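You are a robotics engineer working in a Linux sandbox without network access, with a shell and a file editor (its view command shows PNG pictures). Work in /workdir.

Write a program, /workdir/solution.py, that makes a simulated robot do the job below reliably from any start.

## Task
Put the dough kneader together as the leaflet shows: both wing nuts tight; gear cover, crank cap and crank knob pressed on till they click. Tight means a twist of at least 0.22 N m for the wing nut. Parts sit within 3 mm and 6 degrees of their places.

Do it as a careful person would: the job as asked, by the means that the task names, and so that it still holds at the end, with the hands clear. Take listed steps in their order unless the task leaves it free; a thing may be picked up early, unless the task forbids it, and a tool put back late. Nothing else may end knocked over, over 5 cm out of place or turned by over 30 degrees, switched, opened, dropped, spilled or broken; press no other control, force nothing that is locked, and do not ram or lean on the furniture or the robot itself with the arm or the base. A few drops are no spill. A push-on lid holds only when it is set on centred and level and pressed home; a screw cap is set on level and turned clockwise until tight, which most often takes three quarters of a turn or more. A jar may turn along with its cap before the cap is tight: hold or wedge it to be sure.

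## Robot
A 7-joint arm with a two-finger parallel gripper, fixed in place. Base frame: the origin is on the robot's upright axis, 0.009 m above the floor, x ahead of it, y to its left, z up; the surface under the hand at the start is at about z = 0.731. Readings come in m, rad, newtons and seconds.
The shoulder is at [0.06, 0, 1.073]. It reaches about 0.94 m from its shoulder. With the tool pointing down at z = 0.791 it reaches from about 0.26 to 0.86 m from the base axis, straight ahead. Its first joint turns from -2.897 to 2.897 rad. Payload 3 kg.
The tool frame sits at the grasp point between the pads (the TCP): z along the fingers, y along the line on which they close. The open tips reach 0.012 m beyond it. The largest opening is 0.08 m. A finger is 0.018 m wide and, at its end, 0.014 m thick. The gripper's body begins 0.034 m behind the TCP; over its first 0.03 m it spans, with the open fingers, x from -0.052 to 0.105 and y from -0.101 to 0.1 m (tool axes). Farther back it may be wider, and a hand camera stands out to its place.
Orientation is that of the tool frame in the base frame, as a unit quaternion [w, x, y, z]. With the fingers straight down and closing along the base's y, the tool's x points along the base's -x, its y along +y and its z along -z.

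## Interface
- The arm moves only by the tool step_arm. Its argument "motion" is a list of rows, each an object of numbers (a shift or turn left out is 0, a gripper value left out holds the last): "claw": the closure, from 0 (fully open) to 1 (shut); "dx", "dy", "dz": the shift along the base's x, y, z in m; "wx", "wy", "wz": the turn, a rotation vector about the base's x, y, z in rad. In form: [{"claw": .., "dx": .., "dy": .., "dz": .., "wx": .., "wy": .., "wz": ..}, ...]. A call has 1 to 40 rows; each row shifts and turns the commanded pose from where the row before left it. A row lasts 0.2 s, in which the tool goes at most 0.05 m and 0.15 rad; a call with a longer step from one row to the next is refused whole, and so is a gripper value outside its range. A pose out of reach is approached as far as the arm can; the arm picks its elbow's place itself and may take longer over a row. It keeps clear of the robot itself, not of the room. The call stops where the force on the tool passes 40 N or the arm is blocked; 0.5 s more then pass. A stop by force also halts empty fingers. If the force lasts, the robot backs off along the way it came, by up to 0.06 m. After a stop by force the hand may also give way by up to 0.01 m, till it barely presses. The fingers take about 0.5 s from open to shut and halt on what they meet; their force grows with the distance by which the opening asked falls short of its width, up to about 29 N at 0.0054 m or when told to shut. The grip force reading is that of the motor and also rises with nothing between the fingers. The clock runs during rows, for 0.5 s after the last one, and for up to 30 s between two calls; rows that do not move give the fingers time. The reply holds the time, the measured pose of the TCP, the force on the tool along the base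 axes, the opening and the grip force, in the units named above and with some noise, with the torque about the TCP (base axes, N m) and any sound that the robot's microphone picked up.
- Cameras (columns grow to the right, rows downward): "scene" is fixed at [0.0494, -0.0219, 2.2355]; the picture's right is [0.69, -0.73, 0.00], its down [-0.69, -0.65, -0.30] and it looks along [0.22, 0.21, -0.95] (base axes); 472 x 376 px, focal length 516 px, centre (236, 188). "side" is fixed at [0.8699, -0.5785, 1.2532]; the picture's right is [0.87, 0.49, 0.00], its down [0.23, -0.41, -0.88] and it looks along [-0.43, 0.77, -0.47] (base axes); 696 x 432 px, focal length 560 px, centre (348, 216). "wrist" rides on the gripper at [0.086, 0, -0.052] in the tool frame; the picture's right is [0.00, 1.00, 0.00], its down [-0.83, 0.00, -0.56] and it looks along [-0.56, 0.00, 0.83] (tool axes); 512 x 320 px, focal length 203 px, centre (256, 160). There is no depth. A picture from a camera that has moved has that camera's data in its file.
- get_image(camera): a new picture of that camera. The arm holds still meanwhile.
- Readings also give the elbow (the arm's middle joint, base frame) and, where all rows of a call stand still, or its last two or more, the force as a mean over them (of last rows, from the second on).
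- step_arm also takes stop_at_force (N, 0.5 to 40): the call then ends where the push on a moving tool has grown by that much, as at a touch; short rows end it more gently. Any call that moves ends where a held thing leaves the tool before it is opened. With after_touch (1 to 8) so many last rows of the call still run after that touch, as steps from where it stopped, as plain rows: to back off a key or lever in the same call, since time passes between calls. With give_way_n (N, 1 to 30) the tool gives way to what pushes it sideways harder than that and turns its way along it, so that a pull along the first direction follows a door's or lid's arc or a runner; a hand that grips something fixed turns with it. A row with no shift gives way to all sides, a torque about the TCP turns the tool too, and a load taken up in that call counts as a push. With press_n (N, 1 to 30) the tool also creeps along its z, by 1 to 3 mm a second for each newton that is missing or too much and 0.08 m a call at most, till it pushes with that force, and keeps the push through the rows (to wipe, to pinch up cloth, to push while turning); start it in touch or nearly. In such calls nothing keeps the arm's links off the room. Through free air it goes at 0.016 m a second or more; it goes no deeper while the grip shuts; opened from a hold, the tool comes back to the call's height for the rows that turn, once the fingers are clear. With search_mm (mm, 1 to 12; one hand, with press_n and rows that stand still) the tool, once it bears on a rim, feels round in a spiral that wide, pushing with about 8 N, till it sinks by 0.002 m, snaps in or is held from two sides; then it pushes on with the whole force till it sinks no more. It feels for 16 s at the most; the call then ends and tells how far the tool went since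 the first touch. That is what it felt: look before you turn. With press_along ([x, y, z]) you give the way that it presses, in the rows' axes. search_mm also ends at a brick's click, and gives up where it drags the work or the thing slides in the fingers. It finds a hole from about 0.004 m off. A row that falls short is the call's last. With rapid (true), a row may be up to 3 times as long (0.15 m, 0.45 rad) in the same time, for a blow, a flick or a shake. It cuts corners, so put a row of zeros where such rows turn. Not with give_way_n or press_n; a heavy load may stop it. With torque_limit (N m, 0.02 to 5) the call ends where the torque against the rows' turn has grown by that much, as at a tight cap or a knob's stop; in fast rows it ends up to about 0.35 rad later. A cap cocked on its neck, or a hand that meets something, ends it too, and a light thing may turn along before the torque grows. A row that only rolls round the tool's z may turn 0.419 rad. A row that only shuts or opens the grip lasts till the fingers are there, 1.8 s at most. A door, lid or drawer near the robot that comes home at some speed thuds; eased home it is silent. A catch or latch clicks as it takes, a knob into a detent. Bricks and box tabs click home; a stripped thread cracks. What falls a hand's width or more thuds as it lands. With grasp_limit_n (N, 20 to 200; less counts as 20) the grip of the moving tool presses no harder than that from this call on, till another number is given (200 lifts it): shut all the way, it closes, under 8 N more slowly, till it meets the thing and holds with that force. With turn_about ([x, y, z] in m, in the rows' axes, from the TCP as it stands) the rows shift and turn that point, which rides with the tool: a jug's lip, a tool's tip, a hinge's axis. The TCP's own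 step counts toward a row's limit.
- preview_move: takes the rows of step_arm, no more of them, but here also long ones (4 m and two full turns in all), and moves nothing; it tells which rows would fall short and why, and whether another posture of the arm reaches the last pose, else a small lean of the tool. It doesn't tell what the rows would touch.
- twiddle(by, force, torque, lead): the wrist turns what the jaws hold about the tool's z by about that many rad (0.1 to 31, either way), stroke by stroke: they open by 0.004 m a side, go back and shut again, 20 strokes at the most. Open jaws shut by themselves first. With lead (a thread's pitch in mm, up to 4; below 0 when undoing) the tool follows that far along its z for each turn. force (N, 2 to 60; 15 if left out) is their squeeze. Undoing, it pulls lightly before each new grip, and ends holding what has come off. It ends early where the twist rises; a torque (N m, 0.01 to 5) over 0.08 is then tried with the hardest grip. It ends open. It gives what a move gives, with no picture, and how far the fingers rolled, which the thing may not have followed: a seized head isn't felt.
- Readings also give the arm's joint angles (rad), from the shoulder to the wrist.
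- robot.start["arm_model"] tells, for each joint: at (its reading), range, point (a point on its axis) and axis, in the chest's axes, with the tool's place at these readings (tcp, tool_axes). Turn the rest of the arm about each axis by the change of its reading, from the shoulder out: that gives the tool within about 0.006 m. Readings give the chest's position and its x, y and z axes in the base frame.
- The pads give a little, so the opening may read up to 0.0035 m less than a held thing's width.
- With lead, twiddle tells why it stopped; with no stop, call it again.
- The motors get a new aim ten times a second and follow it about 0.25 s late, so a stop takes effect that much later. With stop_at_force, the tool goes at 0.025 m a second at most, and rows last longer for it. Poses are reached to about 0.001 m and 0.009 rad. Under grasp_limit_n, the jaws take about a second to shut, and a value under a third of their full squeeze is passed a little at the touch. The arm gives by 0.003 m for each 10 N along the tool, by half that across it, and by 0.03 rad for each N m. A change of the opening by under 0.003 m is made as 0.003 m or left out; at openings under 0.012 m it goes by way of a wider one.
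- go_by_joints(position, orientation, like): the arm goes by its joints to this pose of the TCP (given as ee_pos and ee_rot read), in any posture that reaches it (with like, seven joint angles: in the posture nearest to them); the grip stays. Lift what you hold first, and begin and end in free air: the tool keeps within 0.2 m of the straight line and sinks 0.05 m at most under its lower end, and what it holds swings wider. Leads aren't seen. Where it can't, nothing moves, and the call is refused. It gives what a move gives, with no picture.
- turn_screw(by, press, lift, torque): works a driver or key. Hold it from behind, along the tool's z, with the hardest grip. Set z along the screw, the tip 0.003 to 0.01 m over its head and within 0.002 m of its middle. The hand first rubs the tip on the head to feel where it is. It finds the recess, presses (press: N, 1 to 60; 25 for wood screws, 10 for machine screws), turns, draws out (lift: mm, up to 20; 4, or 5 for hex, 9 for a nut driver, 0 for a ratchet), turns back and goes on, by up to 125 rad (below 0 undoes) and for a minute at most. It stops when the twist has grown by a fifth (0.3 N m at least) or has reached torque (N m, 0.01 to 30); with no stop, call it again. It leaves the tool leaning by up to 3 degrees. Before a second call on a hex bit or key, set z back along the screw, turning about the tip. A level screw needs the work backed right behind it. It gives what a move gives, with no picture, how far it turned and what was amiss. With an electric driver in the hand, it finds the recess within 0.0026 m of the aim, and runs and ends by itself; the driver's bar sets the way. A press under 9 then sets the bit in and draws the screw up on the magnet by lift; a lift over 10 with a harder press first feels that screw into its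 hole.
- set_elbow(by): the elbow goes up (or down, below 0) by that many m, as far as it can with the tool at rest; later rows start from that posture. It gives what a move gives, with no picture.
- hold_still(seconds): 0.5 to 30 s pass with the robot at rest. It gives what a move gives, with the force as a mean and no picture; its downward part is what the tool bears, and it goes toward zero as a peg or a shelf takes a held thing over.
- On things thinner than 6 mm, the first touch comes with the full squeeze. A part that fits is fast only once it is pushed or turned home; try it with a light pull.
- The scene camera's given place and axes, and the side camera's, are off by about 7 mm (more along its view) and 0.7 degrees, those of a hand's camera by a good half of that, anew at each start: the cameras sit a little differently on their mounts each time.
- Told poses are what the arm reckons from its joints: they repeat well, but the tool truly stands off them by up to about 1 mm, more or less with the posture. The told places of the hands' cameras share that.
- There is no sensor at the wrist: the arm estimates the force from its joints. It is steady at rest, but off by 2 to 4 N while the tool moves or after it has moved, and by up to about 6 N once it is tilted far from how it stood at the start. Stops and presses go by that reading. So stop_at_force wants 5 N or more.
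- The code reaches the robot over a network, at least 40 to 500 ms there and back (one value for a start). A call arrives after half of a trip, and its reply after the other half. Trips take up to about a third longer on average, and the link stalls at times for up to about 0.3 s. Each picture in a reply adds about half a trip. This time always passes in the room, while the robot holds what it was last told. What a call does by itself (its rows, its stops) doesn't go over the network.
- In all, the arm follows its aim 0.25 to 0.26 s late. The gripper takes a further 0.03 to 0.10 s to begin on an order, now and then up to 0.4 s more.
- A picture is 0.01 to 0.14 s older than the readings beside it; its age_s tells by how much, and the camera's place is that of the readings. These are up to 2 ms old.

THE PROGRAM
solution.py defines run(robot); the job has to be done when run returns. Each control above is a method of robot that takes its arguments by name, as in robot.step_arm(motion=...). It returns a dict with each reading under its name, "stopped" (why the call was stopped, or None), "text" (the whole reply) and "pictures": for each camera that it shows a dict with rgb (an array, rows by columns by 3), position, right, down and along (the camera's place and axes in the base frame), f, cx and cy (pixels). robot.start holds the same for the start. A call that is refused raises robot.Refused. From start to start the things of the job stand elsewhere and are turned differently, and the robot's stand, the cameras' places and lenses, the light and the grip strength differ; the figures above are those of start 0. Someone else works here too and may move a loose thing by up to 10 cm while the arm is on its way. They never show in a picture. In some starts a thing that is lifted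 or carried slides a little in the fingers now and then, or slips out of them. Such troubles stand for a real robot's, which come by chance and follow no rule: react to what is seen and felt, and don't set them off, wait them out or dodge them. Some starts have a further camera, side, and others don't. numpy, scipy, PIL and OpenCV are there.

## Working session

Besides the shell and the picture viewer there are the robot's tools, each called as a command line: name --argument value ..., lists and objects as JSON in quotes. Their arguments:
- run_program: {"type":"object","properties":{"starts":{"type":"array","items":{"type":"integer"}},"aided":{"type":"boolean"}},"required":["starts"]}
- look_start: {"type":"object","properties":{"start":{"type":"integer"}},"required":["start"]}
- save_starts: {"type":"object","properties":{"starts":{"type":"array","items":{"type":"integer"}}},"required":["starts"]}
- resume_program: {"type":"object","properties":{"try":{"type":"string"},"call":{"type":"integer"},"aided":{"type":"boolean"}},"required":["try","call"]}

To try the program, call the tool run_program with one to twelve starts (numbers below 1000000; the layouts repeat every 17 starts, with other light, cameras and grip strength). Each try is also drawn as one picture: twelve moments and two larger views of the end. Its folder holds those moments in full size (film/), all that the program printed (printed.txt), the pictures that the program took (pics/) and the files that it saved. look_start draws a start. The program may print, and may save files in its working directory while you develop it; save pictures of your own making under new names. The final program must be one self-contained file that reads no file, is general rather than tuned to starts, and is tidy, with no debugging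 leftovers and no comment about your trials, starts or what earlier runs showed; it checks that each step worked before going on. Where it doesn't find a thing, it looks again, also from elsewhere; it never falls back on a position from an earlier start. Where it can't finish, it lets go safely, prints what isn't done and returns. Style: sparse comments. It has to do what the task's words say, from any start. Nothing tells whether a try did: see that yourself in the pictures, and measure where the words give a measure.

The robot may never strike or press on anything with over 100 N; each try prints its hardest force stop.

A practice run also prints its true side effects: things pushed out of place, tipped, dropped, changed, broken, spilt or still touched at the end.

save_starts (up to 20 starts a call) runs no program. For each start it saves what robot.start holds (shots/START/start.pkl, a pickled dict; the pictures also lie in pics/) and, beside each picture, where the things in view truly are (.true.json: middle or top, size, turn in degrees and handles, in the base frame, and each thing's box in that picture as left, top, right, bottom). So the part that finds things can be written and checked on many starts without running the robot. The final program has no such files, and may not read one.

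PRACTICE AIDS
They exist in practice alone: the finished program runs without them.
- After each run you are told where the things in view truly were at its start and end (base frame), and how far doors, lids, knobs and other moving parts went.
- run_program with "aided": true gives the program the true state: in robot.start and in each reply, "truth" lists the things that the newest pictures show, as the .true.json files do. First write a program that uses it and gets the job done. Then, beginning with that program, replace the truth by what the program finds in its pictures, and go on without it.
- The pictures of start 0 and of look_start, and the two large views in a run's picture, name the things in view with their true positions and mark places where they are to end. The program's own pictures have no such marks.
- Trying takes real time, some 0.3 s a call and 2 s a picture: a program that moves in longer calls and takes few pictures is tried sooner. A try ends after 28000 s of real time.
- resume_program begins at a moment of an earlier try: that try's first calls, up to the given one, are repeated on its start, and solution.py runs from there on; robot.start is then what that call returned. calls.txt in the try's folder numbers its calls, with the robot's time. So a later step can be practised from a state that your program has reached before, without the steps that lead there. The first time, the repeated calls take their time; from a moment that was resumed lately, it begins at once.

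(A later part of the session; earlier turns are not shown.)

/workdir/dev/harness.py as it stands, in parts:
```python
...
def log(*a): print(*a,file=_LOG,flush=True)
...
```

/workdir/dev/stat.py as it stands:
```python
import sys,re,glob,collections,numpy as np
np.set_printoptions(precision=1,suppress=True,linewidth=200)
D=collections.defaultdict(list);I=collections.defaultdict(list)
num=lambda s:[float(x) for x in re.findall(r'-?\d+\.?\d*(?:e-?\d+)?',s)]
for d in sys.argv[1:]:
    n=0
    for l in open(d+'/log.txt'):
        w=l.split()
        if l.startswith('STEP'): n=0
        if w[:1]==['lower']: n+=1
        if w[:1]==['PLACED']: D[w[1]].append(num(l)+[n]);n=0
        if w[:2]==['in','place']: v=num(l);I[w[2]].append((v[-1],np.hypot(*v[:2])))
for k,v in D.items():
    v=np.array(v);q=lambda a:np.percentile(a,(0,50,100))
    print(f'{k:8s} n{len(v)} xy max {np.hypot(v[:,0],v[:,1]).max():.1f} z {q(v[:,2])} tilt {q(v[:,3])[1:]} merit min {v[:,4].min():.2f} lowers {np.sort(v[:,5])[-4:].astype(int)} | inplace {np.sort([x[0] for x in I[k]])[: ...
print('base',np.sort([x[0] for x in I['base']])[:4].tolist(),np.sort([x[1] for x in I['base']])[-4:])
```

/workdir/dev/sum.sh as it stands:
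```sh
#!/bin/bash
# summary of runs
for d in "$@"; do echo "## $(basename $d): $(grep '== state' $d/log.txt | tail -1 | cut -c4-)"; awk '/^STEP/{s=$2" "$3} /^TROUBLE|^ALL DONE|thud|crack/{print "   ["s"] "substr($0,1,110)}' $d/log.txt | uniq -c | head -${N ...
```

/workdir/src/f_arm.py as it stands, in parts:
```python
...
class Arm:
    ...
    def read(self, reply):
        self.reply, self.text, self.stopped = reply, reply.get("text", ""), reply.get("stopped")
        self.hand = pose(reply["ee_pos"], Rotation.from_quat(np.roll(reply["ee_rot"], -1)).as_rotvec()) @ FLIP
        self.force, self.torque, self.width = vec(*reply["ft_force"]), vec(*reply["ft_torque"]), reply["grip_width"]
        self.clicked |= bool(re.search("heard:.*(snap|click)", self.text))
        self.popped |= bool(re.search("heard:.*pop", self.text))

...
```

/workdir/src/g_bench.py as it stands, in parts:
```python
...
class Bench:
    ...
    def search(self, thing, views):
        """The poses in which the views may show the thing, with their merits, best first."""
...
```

run_program --starts '[47,34,42,43,37,46,36,39,40,44,48,50]'

```text
start 47: the program ran to its end; ended at 1985 s after 1050 calls; force stops 0; side effects: none; picture: runs/029_start47/film.png
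truly, at the start (base frame, m): kneader base middle [0.418, 0.505, 0.807], turned -34.0 degrees; kneader bowl middle [0.116, 0.786, 0.789], turned 43.0 degrees; drive shaft middle [0.239, 0.606, 0.809], turned -34.0 degrees; dough blade middle [0.192, 0.46, 0.763], turned -10.0 degrees; pillar sleeve middle [0.31, 0.714, 0.796], turned -34.0 degrees; pillar sleeve middle [0.274, 0.66, 0.796], turned -34.0 degrees; kneader bridge middle [0.737, 0.281, 0.77], turned 56.0 degrees; post washer middle [0.511, 0.275, 0.752], turned -34.0 degrees; post washer middle [0.557, 0.245, 0.752], turned -34.0 degrees; brass bush middle [0.674, 0.312, 0.751], turned -34.0 degrees; large gear middle [0.729, 0.402, 0.752], turned -116.0 degrees; steel pinion middle [0.769, 0.536, 0.764], turned 71.0 degrees; kneader crank middle [0.634, 0.25, 0.757], turned -124.0 degrees; breaker rod middle [0.124, 0.55, 0.784], turned -34.0 degrees; water dripper middle [0.424, 0.338, 0.758], turned 71.0 degrees; wing nut middle [0.286, 0.436, 0.745], turned 84.0 degrees
truly, at the end (base frame, m): kneader base middle [0.418, 0.505, 0.807], turned -34.0 degrees; kneader bowl middle [0.418, 0.506, 0.801], turned 8.0 degrees; drive shaft middle [0.418, 0.506, 0.831], turned -94.0 degrees; dough blade middle [0.423, 0.497, 0.794], turned -34.0 degrees; pillar sleeve middle [0.518, 0.438, 0.808], turned -20.0 degrees; pillar sleeve middle [0.318, 0.571, 0.808], turned -2.0 degrees; kneader bridge middle [0.418, 0.505, 0.875], turned -33.0 degrees; post washer middle [0.318, 0.571, 0.869], turned 53.0 degrees; post washer middle [0.517, 0.438, 0.869], turned 50.0 degrees; brass bush middle [0.418, 0.506, 0.868], turned -93.0 degrees; large gear middle [0.418, 0.506, 0.885], turned -34.0 degrees;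 steel pinion middle [0.446, 0.487, 0.897], turned 147.0 degrees; kneader crank middle [0.473, 0.47, 0.916], turned -32.0 degrees; breaker rod middle [0.371, 0.536, 0.844], turned 2.0 degrees; water dripper middle [0.481, 0.464, 0.875], turned 146.0 degrees; wing nut middle [0.318, 0.571, 0.879], turned 160.0 degrees
The kneader is put together.

start 34: the program ran to its end; ended at 2404 s after 1169 calls; force stops 0; side effects: none; picture: runs/029_start34/film.png
truly, at the start (base frame, m): kneader base middle [0.422, 0.288, 0.808], turned -45.0 degrees; kneader bowl middle [0.219, 0.653, 0.79], turned 132.0 degrees; drive shaft middle [0.286, 0.436, 0.81], turned -49.0 degrees; dough blade middle [0.028, 0.505, 0.77], turned 132.0 degrees; pillar sleeve middle [0.384, 0.521, 0.798], turned -49.0 degrees; pillar sleeve middle [0.335, 0.479, 0.798], turned -49.0 degrees; kneader bridge middle [0.677, -0.012, 0.772], turned 41.0 degrees; post washer middle [0.458, 0.044, 0.754], turned -49.0 degrees; post washer middle [0.494, 0.002, 0.754], turned -49.0 degrees; brass bush middle [0.624, 0.035, 0.753], turned -49.0 degrees; large gear middle [0.84, 0.206, 0.746], turned -123.0 degrees; steel pinion middle [0.587, 0.143, 0.774], turned -78.0 degrees; kneader crank middle [0.355, 0.117, 0.751], turned 136.0 degrees; breaker rod middle [0.16, 0.414, 0.786], turned -49.0 degrees; water dripper middle [0.105, 0.458, 0.767], turned 4.0 degrees; wing nut middle [0.498, -0.075, 0.748], turned 22.0 degrees
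truly, at the end (base frame, m): kneader base middle [0.421, 0.288, 0.808], turned -45.0 degrees; kneader bowl middle [0.422, 0.289, 0.802], turned 86.0 degrees; drive shaft middle [0.423, 0.288, 0.832], turned -107.0 degrees; dough blade middle [0.431, 0.295, 0.796], turned 70.0 degrees; pillar sleeve middle [0.506, 0.202, 0.81], turned -98.0 degrees; pillar sleeve middle [0.337, 0.373, 0.81], turned -13.0 degrees; kneader bridge middle [0.422, 0.288, 0.877], turned -45.0 degrees; post washer middle [0.338, 0.373, 0.871], turned -141.0 degrees; post washer middle [0.506, 0.203, 0.871], turned -150.0 degrees; brass bush middle [0.423, 0.289, 0.87], turned -13.0 degrees; large gear middle [0.423, 0.288, 0.887], turned -49.0 degrees; steel pinion middle [0.446, 0.265, 0.899], turned -42.0 degrees; kneader crank middle [0.47, 0.244, 0.918], turned -41.0 degrees; breaker rod middle [0.383, 0.329, 0.846], turned -20.0 degrees; water dripper middle [0.476, 0.235, 0.876], turned 22.0 degrees; wing nut middle [0.337, 0.373, 0.881], turned -15.0 degrees
The kneader is put together.

start 42: the program ran to its end; ended at 2059 s after 1042 calls; force stops 0; side effects: none; picture: runs/029_start42/film.png
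truly, at the start (base frame, m): kneader base middle [0.377, 0.405, 0.802], turned -39.0 degrees; kneader bowl middle [0.157, 0.677, 0.783], turned -41.0 degrees; drive shaft middle [0.214, 0.529, 0.803], turned -41.0 degrees; dough blade middle [0.022, 0.529, 0.763], turned -129.0 degrees; pillar sleeve middle [0.299, 0.628, 0.791], turned -41.0 degrees; pillar sleeve middle [0.256, 0.578, 0.791], turned -41.0 degrees; kneader bridge middle [0.668, 0.145, 0.765], turned 49.0 degrees; post washer middle [0.443, 0.167, 0.747], turned -41.0 degrees; post washer middle [0.485, 0.131, 0.747], turned -41.0 degrees; brass bush middle [0.609, 0.183, 0.746], turned -41.0 degrees; large gear middle [0.781, 0.447, 0.739], turned 16.0 degrees; steel pinion middle [0.378, 0.147, 0.759], turned 147.0 degrees; kneader crank middle [0.58, 0.287, 0.752], turned -41.0 degrees; breaker rod middle [0.093, 0.488, 0.779], turned -41.0 degrees; water dripper middle [0.347, 0.236, 0.752], turned 165.0 degrees; wing nut middle [0.523, 0.108, 0.747], turned 103.0 degrees
truly, at the end (base frame, m): kneader base middle [0.375, 0.401, 0.802], turned -41.0 degrees; kneader bowl middle [0.376, 0.402, 0.795], turned -81.0 degrees; drive shaft middle [0.377, 0.402, 0.825], turned -104.0 degrees; dough blade middle [0.366, 0.404, 0.789], turned -163.0 degrees; pillar sleeve middle [0.466, 0.322, 0.803], turned -52.0 degrees; pillar sleeve middle [0.285, 0.48, 0.803], turned -21.0 degrees; kneader bridge middle [0.375, 0.401, 0.87], turned -41.0 degrees; post washer middle [0.465, 0.322, 0.864], turned -131.0 degrees; post washer middle [0.285, 0.48, 0.864], turned -111.0 degrees; brass bush middle [0.376, 0.402, 0.863], turned 26.0 degrees; large gear middle [0.376, 0.402, 0.88], turned 135.0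 degrees; steel pinion middle [0.401, 0.379, 0.892], turned 142.0 degrees; kneader crank middle [0.426, 0.36, 0.911], turned -37.0 degrees; breaker rod middle [0.333, 0.439, 0.839], turned -31.0 degrees; water dripper middle [0.432, 0.353, 0.869], turned -130.0 degrees; wing nut middle [0.466, 0.322, 0.874], turned 133.0 degrees
The kneader is put together.

start 43: the program ran to its end; ended at 1835 s after 1002 calls; force stops 0; side effects: none; picture: runs/029_start43/film.png
truly, at the start (base frame, m): kneader base middle [0.412, 0.492, 0.813], turned -45.0 degrees; kneader bowl middle [0.21, 0.778, 0.795], turned -45.0 degrees; drive shaft middle [0.256, 0.626, 0.815], turned -45.0 degrees; dough blade middle [0.173, 0.499, 0.773], turned 26.0 degrees; pillar sleeve middle [0.348, 0.718, 0.802], turned -45.0 degrees; pillar sleeve middle [0.302, 0.672, 0.802], turned -45.0 degrees; kneader bridge middle [0.681, 0.209, 0.776], turned 45.0 degrees; post washer middle [0.458, 0.248, 0.758], turned -45.0 degrees; post washer middle [0.497, 0.209, 0.758], turned -45.0 degrees; brass bush middle [0.624, 0.252, 0.758], turned -45.0 degrees; large gear middle [0.811, 0.45, 0.751], turned 124.0 degrees; steel pinion middle [0.511, 0.154, 0.778], turned -172.0 degrees; kneader crank middle [0.689, 0.079, 0.755], turned 85.0 degrees; breaker rod middle [0.132, 0.594, 0.79], turned -45.0 degrees; water dripper middle [0.01, 0.724, 0.764], turned 40.0 degrees; wing nut middle [0.275, 0.455, 0.751], turned -61.0 degrees
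truly, at the end (base frame, m): kneader base middle [0.412, 0.492, 0.813], turned -45.0 degrees; kneader bowl middle [0.412, 0.493, 0.807], turned -57.0 degrees; drive shaft middle [0.412, 0.492, 0.837], turned -46.0 degrees; dough blade middle [0.414, 0.483, 0.801], turned -47.0 degrees; pillar sleeve middle [0.327, 0.576, 0.814], turned -40.0 degrees; pillar sleeve middle [0.496, 0.406, 0.814], turned -29.0 degrees; kneader bridge middle [0.411, 0.492, 0.881], turned -45.0 degrees; post washer middle [0.327, 0.577, 0.875], turned 41.0 degrees; post washer middle [0.497, 0.407, 0.875], turned 31.0 degrees; brass bush middle [0.411, 0.492, 0.875], turned -35.0 degrees; large gear middle [0.412, 0.492, 0.892], turned 135.0 degrees; steel pinion middle [0.435, 0.468, 0.903], turned -46.0 degrees; kneader crank middle [0.457, 0.446, 0.923], turned -45.0 degrees; breaker rod middle [0.372, 0.532, 0.85], turned -41.0 degrees; water dripper middle [0.465, 0.439, 0.881], turned 50.0 degrees; wing nut middle [0.327, 0.576, 0.885], turned -36.0 degrees
The kneader is put together.

start 37: the program ran to its end; ended at 2121 s after 953 calls; force stops 0; side effects: none; picture: runs/029_start37/film.png
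truly, at the start (base frame, m): kneader base middle [0.439, 0.463, 0.817], turned -48.0 degrees; kneader bowl middle [0.269, 0.769, 0.798], turned -50.0 degrees; drive shaft middle [0.302, 0.614, 0.818], turned -50.0 degrees; dough blade middle [0.11, 0.7, 0.778], turned -16.0 degrees; pillar sleeve middle [0.401, 0.697, 0.806], turned -50.0 degrees; pillar sleeve middle [0.352, 0.656, 0.806], turned -50.0 degrees; kneader bridge middle [0.69, 0.162, 0.78], turned 40.0 degrees; post washer middle [0.472, 0.22, 0.762], turned -50.0 degrees; post washer middle [0.507, 0.178, 0.762], turned -50.0 degrees; brass bush middle [0.638, 0.209, 0.761], turned -50.0 degrees; large gear middle [0.675, 0.281, 0.762], turned 173.0 degrees; steel pinion middle [0.528, 0.084, 0.774], turned -70.0 degrees; kneader crank middle [0.361, 0.339, 0.759], turned -38.0 degrees; breaker rod middle [0.176, 0.592, 0.794], turned -50.0 degrees; water dripper middle [0.236, 0.463, 0.767], turned 23.0 degrees; wing nut middle [0.303, 0.406, 0.754], turned 58.0 degrees
truly, at the end (base frame, m): kneader base middle [0.438, 0.463, 0.817], turned -48.0 degrees; kneader bowl middle [0.439, 0.463, 0.81], turned -73.0 degrees; drive shaft middle [0.439, 0.463, 0.84], turned -51.0 degrees; dough blade middle [0.441, 0.452, 0.804], turned -50.0 degrees; pillar sleeve middle [0.359, 0.552, 0.818], turned -28.0 degrees; pillar sleeve middle [0.519, 0.373, 0.818], turned -25.0 degrees; kneader bridge middle [0.439, 0.463, 0.885], turned -48.0 degrees; post washer middle [0.359, 0.552, 0.879], turned 21.0 degrees; post washer middle [0.519, 0.374, 0.879], turned -133.0 degrees; brass bush middle [0.439, 0.463, 0.878], turned -101.0 degrees; large gear middle [0.439, 0.463, 0.895], turned 132.0 degrees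; steel pinion middle [0.461, 0.439, 0.907], turned -45.0 degrees; kneader crank middle [0.484, 0.417, 0.926], turned -44.0 degrees; breaker rod middle [0.402, 0.505, 0.854], turned -31.0 degrees; water dripper middle [0.49, 0.408, 0.884], turned 102.0 degrees; wing nut middle [0.519, 0.373, 0.889], turned 113.0 degrees
The kneader is put together.

start 46: the program ran to its end; ended at 1793 s after 955 calls; force stops 1, the hardest at 51 N; side effects: none; picture: runs/029_start46/film.png
truly, at the start (base frame, m): kneader base middle [0.42, 0.449, 0.803], turned -40.0 degrees; kneader bowl middle [0.155, 0.764, 0.785], turned 22.0 degrees; drive shaft middle [0.252, 0.568, 0.805], turned -40.0 degrees; dough blade middle [0.009, 0.575, 0.764], turned -25.0 degrees; pillar sleeve middle [0.335, 0.668, 0.792], turned -40.0 degrees; pillar sleeve middle [0.294, 0.618, 0.792], turned -40.0 degrees; kneader bridge middle [0.714, 0.192, 0.766], turned 50.0 degrees; post washer middle [0.488, 0.21, 0.749], turned -40.0 degrees; post washer middle [0.531, 0.175, 0.749], turned -40.0 degrees; brass bush middle [0.653, 0.229, 0.748], turned -40.0 degrees; large gear middle [0.842, 0.164, 0.741], turned 44.0 degrees; steel pinion middle [0.648, 0.318, 0.768], turned -180.0 degrees; kneader crank middle [0.419, 0.261, 0.745], turned -68.0 degrees; breaker rod middle [0.132, 0.525, 0.78], turned -40.0 degrees; water dripper middle [0.185, 0.472, 0.762], turned 64.0 degrees; wing nut middle [0.27, 0.381, 0.741], turned -169.0 degrees
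truly, at the end (base frame, m): kneader base middle [0.42, 0.448, 0.803], turned -40.0 degrees; kneader bowl middle [0.42, 0.449, 0.797], turned -14.0 degrees; drive shaft middle [0.42, 0.449, 0.827], turned -41.0 degrees; dough blade middle [0.424, 0.439, 0.791], turned -41.0 degrees; pillar sleeve middle [0.512, 0.371, 0.804], turned -32.0 degrees; pillar sleeve middle [0.327, 0.525, 0.804], turned -21.0 degrees; kneader bridge middle [0.419, 0.448, 0.871], turned -40.0 degrees; post washer middle [0.512, 0.372, 0.866], turned -121.0 degrees; post washer middle [0.327, 0.525, 0.866], turned 51.0 degrees; brass bush middle [0.42, 0.449, 0.865], turned -114.0 degrees; large gear middle [0.42, 0.449, 0.882], turned 140.0 degrees; steel pinion middle [0.445, 0.427, 0.894], turned -37.0 degrees; kneader crank middle [0.47, 0.408, 0.913], turned -37.0 degrees; breaker rod middle [0.377, 0.484, 0.84], turned -13.0 degrees; water dripper middle [0.479, 0.4, 0.871], turned 30.0 degrees; wing nut middle [0.512, 0.371, 0.875], turned -34.0 degrees
The kneader is put together.

start 36: the program ran to its end; ended at 2178 s after 1083 calls; force stops 0; side effects: none; picture: runs/029_start36/film.png
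truly, at the start (base frame, m): kneader base middle [0.403, 0.407, 0.803], turned -40.0 degrees; kneader bowl middle [0.128, 0.721, 0.785], turned 144.0 degrees; drive shaft middle [0.241, 0.529, 0.805], turned -39.0 degrees; dough blade middle [-0.003, 0.589, 0.765], turned 158.0 degrees; pillar sleeve middle [0.323, 0.63, 0.792], turned -39.0 degrees; pillar sleeve middle [0.282, 0.579, 0.792], turned -39.0 degrees; kneader bridge middle [0.705, 0.157, 0.766], turned 51.0 degrees; post washer middle [0.48, 0.173, 0.749], turned -39.0 degrees; post washer middle [0.522, 0.138, 0.749], turned -39.0 degrees; brass bush middle [0.645, 0.193, 0.748], turned -39.0 degrees; large gear middle [0.726, 0.301, 0.749], turned -39.0 degrees; steel pinion middle [0.804, 0.372, 0.76], turned -171.0 degrees; kneader crank middle [0.417, 0.206, 0.745], turned 46.0 degrees; breaker rod middle [0.121, 0.485, 0.78], turned -39.0 degrees; water dripper middle [0.099, 0.421, 0.754], turned 68.0 degrees; wing nut middle [0.24, 0.375, 0.741], turned -35.0 degrees
truly, at the end (base frame, m): kneader base middle [0.403, 0.406, 0.803], turned -40.0 degrees; kneader bowl middle [0.404, 0.407, 0.797], turned 102.0 degrees; drive shaft middle [0.403, 0.407, 0.827], turned -102.0 degrees; dough blade middle [0.41, 0.414, 0.791], turned 77.0 degrees; pillar sleeve middle [0.494, 0.329, 0.804], turned -31.0 degrees; pillar sleeve middle [0.311, 0.484, 0.804], turned -18.0 degrees; kneader bridge middle [0.403, 0.406, 0.871], turned -40.0 degrees; post washer middle [0.311, 0.484, 0.866], turned 58.0 degrees; post washer middle [0.494, 0.329, 0.866], turned 48.0 degrees; brass bush middle [0.403, 0.407, 0.865], turned -53.0 degrees; large gear middle [0.403, 0.407, 0.882], turned -41.0 degrees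; steel pinion middle [0.429, 0.385, 0.894], turned -37.0 degrees; kneader crank middle [0.454, 0.366, 0.913], turned -37.0 degrees; breaker rod middle [0.36, 0.442, 0.84], turned 0.0 degrees; water dripper middle [0.461, 0.358, 0.871], turned 179.0 degrees; wing nut middle [0.311, 0.483, 0.876], turned -27.0 degrees
The kneader is put together.

start 39: the program ran to its end; ended at 2083 s after 967 calls; force stops 1, the hardest at 44 N; side effects: none; picture: runs/029_start39/film.png
truly, at the start (base frame, m): kneader base middle [0.38, 0.414, 0.815], turned -32.0 degrees; kneader bowl middle [0.118, 0.646, 0.797], turned -32.0 degrees; drive shaft middle [0.198, 0.509, 0.817], turned -32.0 degrees; dough blade middle [-0.02, 0.497, 0.777], turned -117.0 degrees; pillar sleeve middle [0.266, 0.619, 0.804], turned -32.0 degrees; pillar sleeve middle [0.232, 0.564, 0.804], turned -32.0 degrees; kneader bridge middle [0.707, 0.2, 0.778], turned 58.0 degrees; post washer middle [0.481, 0.187, 0.761], turned -32.0 degrees; post washer middle [0.528, 0.158, 0.761], turned -32.0 degrees; brass bush middle [0.642, 0.229, 0.76], turned -32.0 degrees; large gear middle [0.8, 0.427, 0.753], turned 179.0 degrees; steel pinion middle [0.611, 0.156, 0.78], turned 136.0 degrees; kneader crank middle [0.61, 0.331, 0.765], turned 148.0 degrees; breaker rod middle [0.085, 0.449, 0.792], turned -32.0 degrees; water dripper middle [0.217, 0.372, 0.766], turned 156.0 degrees; wing nut middle [0.412, 0.23, 0.753], turned 108.0 degrees
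truly, at the end (base frame, m): kneader base middle [0.38, 0.413, 0.815], turned -32.0 degrees; kneader bowl middle [0.381, 0.415, 0.809], turned -69.0 degrees; drive shaft middle [0.381, 0.414, 0.839], turned -87.0 degrees; dough blade middle [0.371, 0.414, 0.803], turned -147.0 degrees; pillar sleeve middle [0.278, 0.476, 0.816], turned -17.0 degrees; pillar sleeve middle [0.483, 0.35, 0.816], turned -4.0 degrees; kneader bridge middle [0.381, 0.413, 0.883], turned -32.0 degrees; post washer middle [0.278, 0.476, 0.878], turned 70.0 degrees; post washer middle [0.483, 0.351, 0.878], turned 49.0 degrees; brass bush middle [0.381, 0.414, 0.877], turned -18.0 degrees; large gear middle [0.381, 0.414, 0.894], turned -32.0 degrees; steel pinion middle [0.409, 0.396, 0.906], turned -31.0 degrees; kneader crank middle [0.436, 0.38, 0.925], turned -31.0 degrees; breaker rod middle [0.333, 0.444, 0.852], turned -8.0 degrees; water dripper middle [0.445, 0.374, 0.883], turned -94.0 degrees; wing nut middle [0.278, 0.477, 0.887], turned 156.0 degrees
The kneader is put together.

start 40: the program ran to its end; ended at 2167 s after 1043 calls; force stops 0; side effects: none; picture: runs/029_start40/film.png
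truly, at the start (base frame, m): kneader base middle [0.523, 0.383, 0.807], turned -55.0 degrees; kneader bowl middle [0.381, 0.764, 0.789], turned -132.0 degrees; drive shaft middle [0.42, 0.547, 0.809], turned -56.0 degrees; dough blade middle [0.188, 0.694, 0.765], turned 59.0 degrees; pillar sleeve middle [0.529, 0.619, 0.796], turned -56.0 degrees; pillar sleeve middle [0.474, 0.583, 0.796], turned -56.0 degrees; kneader bridge middle [0.754, 0.054, 0.77], turned 34.0 degrees; post washer middle [0.543, 0.137, 0.752], turned -56.0 degrees; post washer middle [0.574, 0.091, 0.752], turned -56.0 degrees; brass bush middle [0.707, 0.107, 0.751], turned -56.0 degrees; large gear middle [0.904, 0.219, 0.744], turned 140.0 degrees; steel pinion middle [0.758, 0.147, 0.772], turned -56.0 degrees; kneader crank middle [0.448, 0.233, 0.749], turned 163.0 degrees; breaker rod middle [0.293, 0.541, 0.784], turned -56.0 degrees; water dripper middle [0.38, 0.352, 0.758], turned 151.0 degrees; wing nut middle [0.813, -0.046, 0.745], turned 173.0 degrees
truly, at the end (base frame, m): kneader base middle [0.522, 0.382, 0.807], turned -55.0 degrees; kneader bowl middle [0.523, 0.383, 0.801], turned -161.0 degrees; drive shaft middle [0.522, 0.383, 0.831], turned -56.0 degrees; dough blade middle [0.531, 0.389, 0.794], turned 63.0 degrees; pillar sleeve middle [0.453, 0.48, 0.808], turned -42.0 degrees; pillar sleeve middle [0.591, 0.285, 0.808], turned 28.0 degrees; kneader bridge middle [0.522, 0.383, 0.875], turned -55.0 degrees; post washer middle [0.453, 0.481, 0.869], turned 28.0 degrees; post washer middle [0.591, 0.284, 0.869], turned 32.0 degrees; brass bush middle [0.522, 0.383, 0.869], turned -55.0 degrees; large gear middle [0.522, 0.383, 0.886], turned -56.0 degrees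; steel pinion middle [0.541, 0.355, 0.897], turned -52.0 degrees; kneader crank middle [0.561, 0.331, 0.916], turned -51.0 degrees; breaker rod middle [0.489, 0.428, 0.844], turned -42.0 degrees; water dripper middle [0.565, 0.322, 0.875], turned -101.0 degrees; wing nut middle [0.591, 0.284, 0.879], turned -32.0 degrees
The kneader is put together.

start 44: the program ran to its end; ended at 1919 s after 978 calls; force stops 1, the hardest at 40 N; side effects: none; picture: runs/029_start44/film.png
truly, at the start (base frame, m): kneader base middle [0.441, 0.371, 0.815], turned -42.0 degrees; kneader bowl middle [0.214, 0.65, 0.796], turned -42.0 degrees; drive shaft middle [0.269, 0.501, 0.816], turned -42.0 degrees; dough blade middle [0.051, 0.574, 0.776], turned -30.0 degrees; pillar sleeve middle [0.355, 0.598, 0.804], turned -42.0 degrees; pillar sleeve middle [0.312, 0.549, 0.804], turned -42.0 degrees; kneader bridge middle [0.716, 0.109, 0.778], turned 48.0 degrees; post washer middle [0.492, 0.135, 0.76], turned -42.0 degrees; post washer middle [0.533, 0.098, 0.76], turned -42.0 degrees; brass bush middle [0.657, 0.148, 0.759], turned -42.0 degrees; large gear middle [0.81, 0.36, 0.752], turned -19.0 degrees; steel pinion middle [0.732, 0.218, 0.78], turned -57.0 degrees; kneader crank middle [0.561, 0.163, 0.765], turned -52.0 degrees; breaker rod middle [0.147, 0.462, 0.792], turned -42.0 degrees; water dripper middle [0.233, 0.359, 0.765], turned 111.0 degrees; wing nut middle [0.309, 0.302, 0.752], turned -31.0 degrees
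truly, at the end (base frame, m): kneader base middle [0.441, 0.37, 0.815], turned -43.0 degrees; kneader bowl middle [0.442, 0.371, 0.808], turned -72.0 degrees; drive shaft middle [0.441, 0.371, 0.838], turned -105.0 degrees; dough blade middle [0.444, 0.361, 0.802], turned -45.0 degrees; pillar sleeve middle [0.353, 0.452, 0.816], turned -45.0 degrees; pillar sleeve middle [0.529, 0.289, 0.816], turned -19.0 degrees; kneader bridge middle [0.441, 0.371, 0.883], turned -43.0 degrees; post washer middle [0.353, 0.452, 0.877], turned 44.0 degrees; post washer middle [0.529, 0.289, 0.877], turned -116.0 degrees; brass bush middle [0.442, 0.372, 0.876], turned -52.0 degrees; large gear middle [0.441, 0.371, 0.893], turned 136.0 degrees; steel pinion middle [0.466, 0.348, 0.905], turned -41.0 degrees; kneader crank middle [0.489, 0.327, 0.924], turned -41.0 degrees; breaker rod middle [0.4, 0.41, 0.852], turned -33.0 degrees; water dripper middle [0.497, 0.321, 0.882], turned 150.0 degrees; wing nut middle [0.352, 0.452, 0.887], turned -34.0 degrees
The kneader is put together.

start 48: the program ran to its end; ended at 1845 s after 955 calls; force stops 1, the hardest at 54 N; side effects: none; picture: runs/029_start48/film.png
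truly, at the start (base frame, m): kneader base middle [0.242, 0.408, 0.819], turned -30.0 degrees; kneader bowl middle [-0.009, 0.661, 0.801], turned -32.0 degrees; drive shaft middle [0.07, 0.524, 0.821], turned -32.0 degrees; dough blade middle [-0.183, 0.519, 0.781], turned -140.0 degrees; pillar sleeve middle [0.139, 0.634, 0.809], turned -32.0 degrees; pillar sleeve middle [0.104, 0.579, 0.809], turned -32.0 degrees; kneader bridge middle [0.578, 0.214, 0.783], turned 58.0 degrees; post washer middle [0.352, 0.201, 0.765], turned -32.0 degrees; post washer middle [0.399, 0.172, 0.765], turned -32.0 degrees; brass bush middle [0.513, 0.243, 0.764], turned -32.0 degrees; large gear middle [0.662, 0.187, 0.757], turned 59.0 degrees; steel pinion middle [0.458, 0.158, 0.785], turned -122.0 degrees; kneader crank middle [0.469, 0.341, 0.77], turned -32.0 degrees; breaker rod middle [-0.043, 0.465, 0.797], turned -32.0 degrees; water dripper middle [0.102, 0.306, 0.77], turned -74.0 degrees; wing nut middle [0.228, 0.265, 0.757], turned 139.0 degrees
truly, at the end (base frame, m): kneader base middle [0.242, 0.407, 0.819], turned -30.0 degrees; kneader bowl middle [0.243, 0.407, 0.813], turned -152.0 degrees; drive shaft middle [0.243, 0.407, 0.843], turned -32.0 degrees; dough blade middle [0.232, 0.407, 0.807], turned -152.0 degrees; pillar sleeve middle [0.346, 0.346, 0.821], turned -35.0 degrees; pillar sleeve middle [0.138, 0.467, 0.821], turned -32.0 degrees; kneader bridge middle [0.243, 0.407, 0.888], turned -30.0 degrees; post washer middle [0.138, 0.467, 0.882], turned 54.0 degrees; post washer middle [0.345, 0.346, 0.882], turned 89.0 degrees; brass bush middle [0.243, 0.407, 0.881], turned -37.0 degrees; large gear middle [0.243, 0.407, 0.898], turned 150.0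 degrees; steel pinion middle [0.272, 0.39, 0.91], turned -28.0 degrees; kneader crank middle [0.3, 0.376, 0.929], turned -27.0 degrees; breaker rod middle [0.194, 0.435, 0.857], turned -12.0 degrees; water dripper middle [0.309, 0.369, 0.887], turned 9.0 degrees; wing nut middle [0.138, 0.467, 0.892], turned 158.0 degrees
The kneader is put together.

start 50: the program ran to its end; ended at 2041 s after 971 calls; force stops 0; side effects: none; picture: runs/029_start50/film.png
truly, at the start (base frame, m): kneader base middle [0.359, -0.315, 0.811], turned -120.0 degrees; kneader bowl middle [0.598, 0.007, 0.793], turned 45.0 degrees; drive shaft middle [0.466, -0.135, 0.813], turned -121.0 degrees; dough blade middle [0.45, 0.138, 0.77], turned 109.0 degrees; pillar sleeve middle [0.577, -0.202, 0.8], turned -121.0 degrees; pillar sleeve middle [0.521, -0.168, 0.8], turned -121.0 degrees; kneader bridge middle [0.162, -0.647, 0.774], turned -31.0 degrees; brass bush middle [0.19, -0.582, 0.755], turned -121.0 degrees; large gear middle [0.414, -0.688, 0.748], turned 59.0 degrees; steel pinion middle [0.105, -0.76, 0.768], turned 164.0 degrees; kneader crank middle [0.288, -0.536, 0.761], turned -121.0 degrees; breaker rod middle [0.405, -0.022, 0.788], turned -121.0 degrees; water dripper middle [0.194, -0.233, 0.762], turned -146.0 degrees; wing nut middle [0.227, -0.298, 0.749], turned -139.0 degrees; wing nut middle [0.156, -0.33, 0.749], turned -117.0 degrees; gear cover middle [0.355, -0.57, 0.763], turned -121.0 degrees
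truly, at the end (base frame, m): kneader base middle [0.357, -0.314, 0.811], turned -120.0 degrees; kneader bowl middle [0.356, -0.315, 0.805], turned -87.0 degrees; drive shaft middle [0.357, -0.314, 0.835], turned 175.0 degrees; dough blade middle [0.365, -0.32, 0.798], turned -5.0 degrees; pillar sleeve middle [0.297, -0.417, 0.812], turned 156.0 degrees; pillar sleeve middle [0.417, -0.21, 0.812], turned -95.0 degrees; kneader bridge middle [0.357, -0.313, 0.879], turned -120.0 degrees; brass bush middle [0.357, -0.314, 0.872], turned -49.0 degrees; large gear middle [0.357, -0.314, 0.889], turned 59.0 degrees; steel pinion middle [0.34, -0.342, 0.901], turned -120.0 degrees; kneader crank middle [0.325, -0.37, 0.92], turned -119.0 degrees; breaker rod middle [0.386, -0.265, 0.848], turned -100.0 degrees; water dripper middle [0.319, -0.38, 0.879], turned 153.0 degrees; wing nut middle [0.417, -0.21, 0.883], turned -133.0 degrees; wing nut middle [0.297, -0.418, 0.883], turned 43.0 degrees; gear cover middle [0.352, -0.322, 0.888], turned -120.0 degrees
The kneader is put together.
```

```bash
cd /workdir && cp -r src bak/src_029 && N=12 dev/sum.sh runs/029_* | cut -c1-150; python3 dev/stat.py runs/029_*
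```

```text
## 029_start34: state 17 call 1114 pic 372 t 2282.4 cpu 266 MB 263 07:46:19
      1    [] TROUBLE the fingers missed the part 
      1    [] TROUBLE the part slipped out of the fingers stopped in row 9: the held thing left the tool; the commanded pose
      1    [4 sleeve]    SOUND 372 heard: thud
      1    [4 sleeve] TROUBLE the part slipped out of the fingers heard: thud | stopped in row 10: the held thing left the tool; the
      1    [16 crank] TROUBLE the part slipped out of the fingers stopped in row 9: the held thing left the tool; the commanded pose
      1    [18 cap] ALL DONE
## 029_start36: state 17 call 1045 pic 328 t 2094.0 cpu 121 MB 265 07:43:04
      1    [] TROUBLE the part slipped out of the fingers stopped in row 9: the held thing left the tool; the commanded pose
      1    [5 bridge] TROUBLE the part slipped out of the fingers stopped in row 13: the held thing left the tool; the commanded pos
      1    [18 cap] ALL DONE
## 029_start37: state 17 call 914 pic 293 t 2031.1 cpu 88 MB 265 07:42:49
      1    [18 cap] ALL DONE
## 029_start39: state 17 call 925 pic 301 t 1987.6 cpu 97 MB 264 07:41:42
      1    [] TROUBLE the gear has moved 
      1    [18 cap] ALL DONE
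## 029_start40: state 17 call 1005 pic 323 t 2084.2 cpu 110 MB 264 07:40:53
      1    [4 sleeve] TROUBLE the part slipped out of the fingers stopped in row 9: the held thing left the tool; the commanded pose
      1    [9 nut]    SOUND 595 heard: thud
      1    [9 nut] TROUBLE the part slipped out of the fingers heard: thud | stopped in row 4: the held thing left the tool; the 
      1    [18 cap] ALL DONE
## 029_start42: state 17 call 982 pic 327 t 1932.6 cpu 250 MB 263 07:43:06
      1    [] TROUBLE the part slipped out of the fingers stopped in row 4: the held thing left the tool; the commanded pose
      1    [18 cap] TROUBLE something is in the way of the fingers the forearm leant on something, up to 7 N | hardest press of ba
      1    [18 cap] ALL DONE
## 029_start43: state 17 call 963 pic 298 t 1757.1 cpu 111 MB 264 07:37:45
      1    [18 cap] ALL DONE
## 029_start44: state 17 call 940 pic 305 t 1837.9 cpu 108 MB 265 07:39:14
      1    [18 cap] ALL DONE
## 029_start46: state 17 call 915 pic 288 t 1717.6 cpu 84 MB 262 07:35:39
      1    [18 cap] ALL DONE
## 029_start47: state 17 call 1012 pic 320 t 1911.9 cpu 176 MB 263 07:40:54
      1    [] TROUBLE something is in the way of the fingers 
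      1    [18 cap] ALL DONE
## 029_start48: state 17 call 914 pic 292 t 1759.1 cpu 86 MB 264 07:37:31
      1    [18 cap] ALL DONE
## 029_start50: state 17 call 915 pic 294 t 1906.6 cpu 109 MB 261 07:40:25
      1    [18 cap] ALL DONE
bowl     n12 xy max 1.3 z [-0.4  0.2  0.9] tilt [0.3 0.9] merit min 0.82 lowers [1 1 1 1] | inplace [0.98, 1.0] [2.1 2.2]
shaft    n12 xy max 0.9 z [-0.4 -0.   0.2] tilt [0. 0.] merit min 0.82 lowers [1 1 1 1] | inplace [1.18, 1.22] [0.4 0.5]
blade    n12 xy max 2.1 z [-0.4  0.2  0.6] tilt [0. 0.] merit min 0.84 lowers [1 1 2 2] | inplace [1.11, 1.11] [0.5 0.6]
sleeve   n24 xy max 1.0 z [-0.8 -0.6  0.1] tilt [0. 0.] merit min 0.81 lowers [2 2 2 3] | inplace [0.98, 1.03] [1.2 1.3]
bridge   n12 xy max 1.1 z [-0.5 -0.3 -0.2] tilt [0.  0.9] merit min 0.87 lowers [1 1 1 1] | inplace [0.91, 0.95] [2.2 2.5]
washer   n24 xy max 0.7 z [-1.4 -0.3  0. ] tilt [0.  5.9] merit min 0.69 lowers [1 1 1 1] | inplace [1.18, 1.2] [0.8 0.8]
nut      n24 xy max 0.7 z [-0.9  0.   0.8] tilt [0.  2.5] merit min 0.81 lowers [1 1 1 1] | inplace [1.13, 1.14] [1. 1.]
bush     n12 xy max 1.2 z [-1.2  0.2  1.1] tilt [0.  4.4] merit min 0.85 lowers [1 1 1 1] | inplace [1.02, 1.07] [0.9 1.2]
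gear     n12 xy max 1.7 z [-0.7  0.1  1.1] tilt [0. 0.] merit min 1.01 lowers [1 1 1 1] | inplace [0.33, 1.31] [0.8 1.3]
pinion   n12 xy max 0.8 z [-0.1  0.4  1.2] tilt [0. 0.] merit min 0.82 lowers [1 1 1 1] | inplace [1.14, 1.21] [0.6 0.8]
cover    n12 xy max 0.6 z [-1.1 -0.5  0.2] tilt [0.  0.8] merit min 0.94 lowers [1 1 2 2] | inplace [1.24, 1.25] [0.7 0.8]
dripper  n12 xy max 1.2 z [0.1 0.5 1. ] tilt [0.  1.4] merit min 1.00 lowers [1 1 1 1] | inplace [1.07, 1.09] [0.5 1.1]
rod      n12 xy max 1.7 z [-0.4  0.5  1.5] tilt [0.  0.6] merit min 1.19 lowers [1 1 1 1] | inplace [1.15, 1.16] [0.5 0.7]
crank    n12 xy max 1.3 z [0.1 0.9 1.5] tilt [5.1 5.5] merit min 0.87 lowers [1 1 1 1] | inplace [1.15, 1.15] [0.6 0.7]
knob     n12 xy max 1.1 z [1.2 1.7 2. ] tilt [6.  6.2] merit min 0.93 lowers [1 1 1 1] | inplace [1.01, 1.07] [1.  1.1]
cap      n12 xy max 1.7 z [0.2 0.8 2.1] tilt [4.3 5.7] merit min 0.75 lowers [1 1 3 5] | inplace [1.07, 1.09] [0.8 0.9]
base [0.0, 0.0, 0.0, 0.0] [1.  1.1 1.2 1.4]
```

```bash
cd /workdir && cat > dev/stops.py <<'E'
import sys,re,glob
for d in sys.argv[1:]:
    st=[(int(m[1]),m[0]) for m in re.findall(r'== state (\S+) call (\d+)',open(d+'/log.txt').read())]
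    for y in open(d+'/texts.txt').read()[2:].split('\n# '):
        l=[x for x in y.split('\n') if re.search('passed its limit|leant on|blocked|crack|pop',x) and not x.startswith('stops so far')]
        if l:
            n=int(y.split()[0]);print(d[5:],y.split('\n')[0][:70],'after state',[t for c,t in st if c<n][-1:],' | '.join(l)[:90])
E
python3 dev/stops.py runs/029_*
```

```text
029_start39 666 step_arm {'motion': 6}  after state ['9'] stopped in row 2: the force on the tool passed its limit at 44 N (the readings are from af
029_start42 998 step_arm {'motion': 9, 'stop_at_force': 12}  after state ['17'] the forearm leant on something, up to 30 N
029_start42 999 step_arm {'motion': 5, 'stop_at_force': 12}  after state ['17'] the forearm leant on something, up to 46 N | stopped in row 3: the arm was blocked (forear
029_start42 1000 step_arm {'motion': 3}  after state ['17'] the forearm leant on something, up to 7 N
029_start44 691 step_arm {'motion': 7}  after state ['9'] stopped in row 1: the force on the tool passed its limit at 40 N (the readings are from af
029_start46 655 step_arm {'motion': 6, 'press_n': 24, 'press_along': [0, 0, -1]}  after state ['9'] stopped in row 3: the force on the tool passed its limit at 51 N (the readings are from af
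029_start47 69 step_arm {'motion': 16, 'stop_at_force': 12}  after state ['survey'] the forearm leant on something, up to 6 N
029_start48 639 step_arm {'motion': 6}  after state ['9'] stopped in row 2: the force on the tool passed its limit at 54 N (the readings are from af
```

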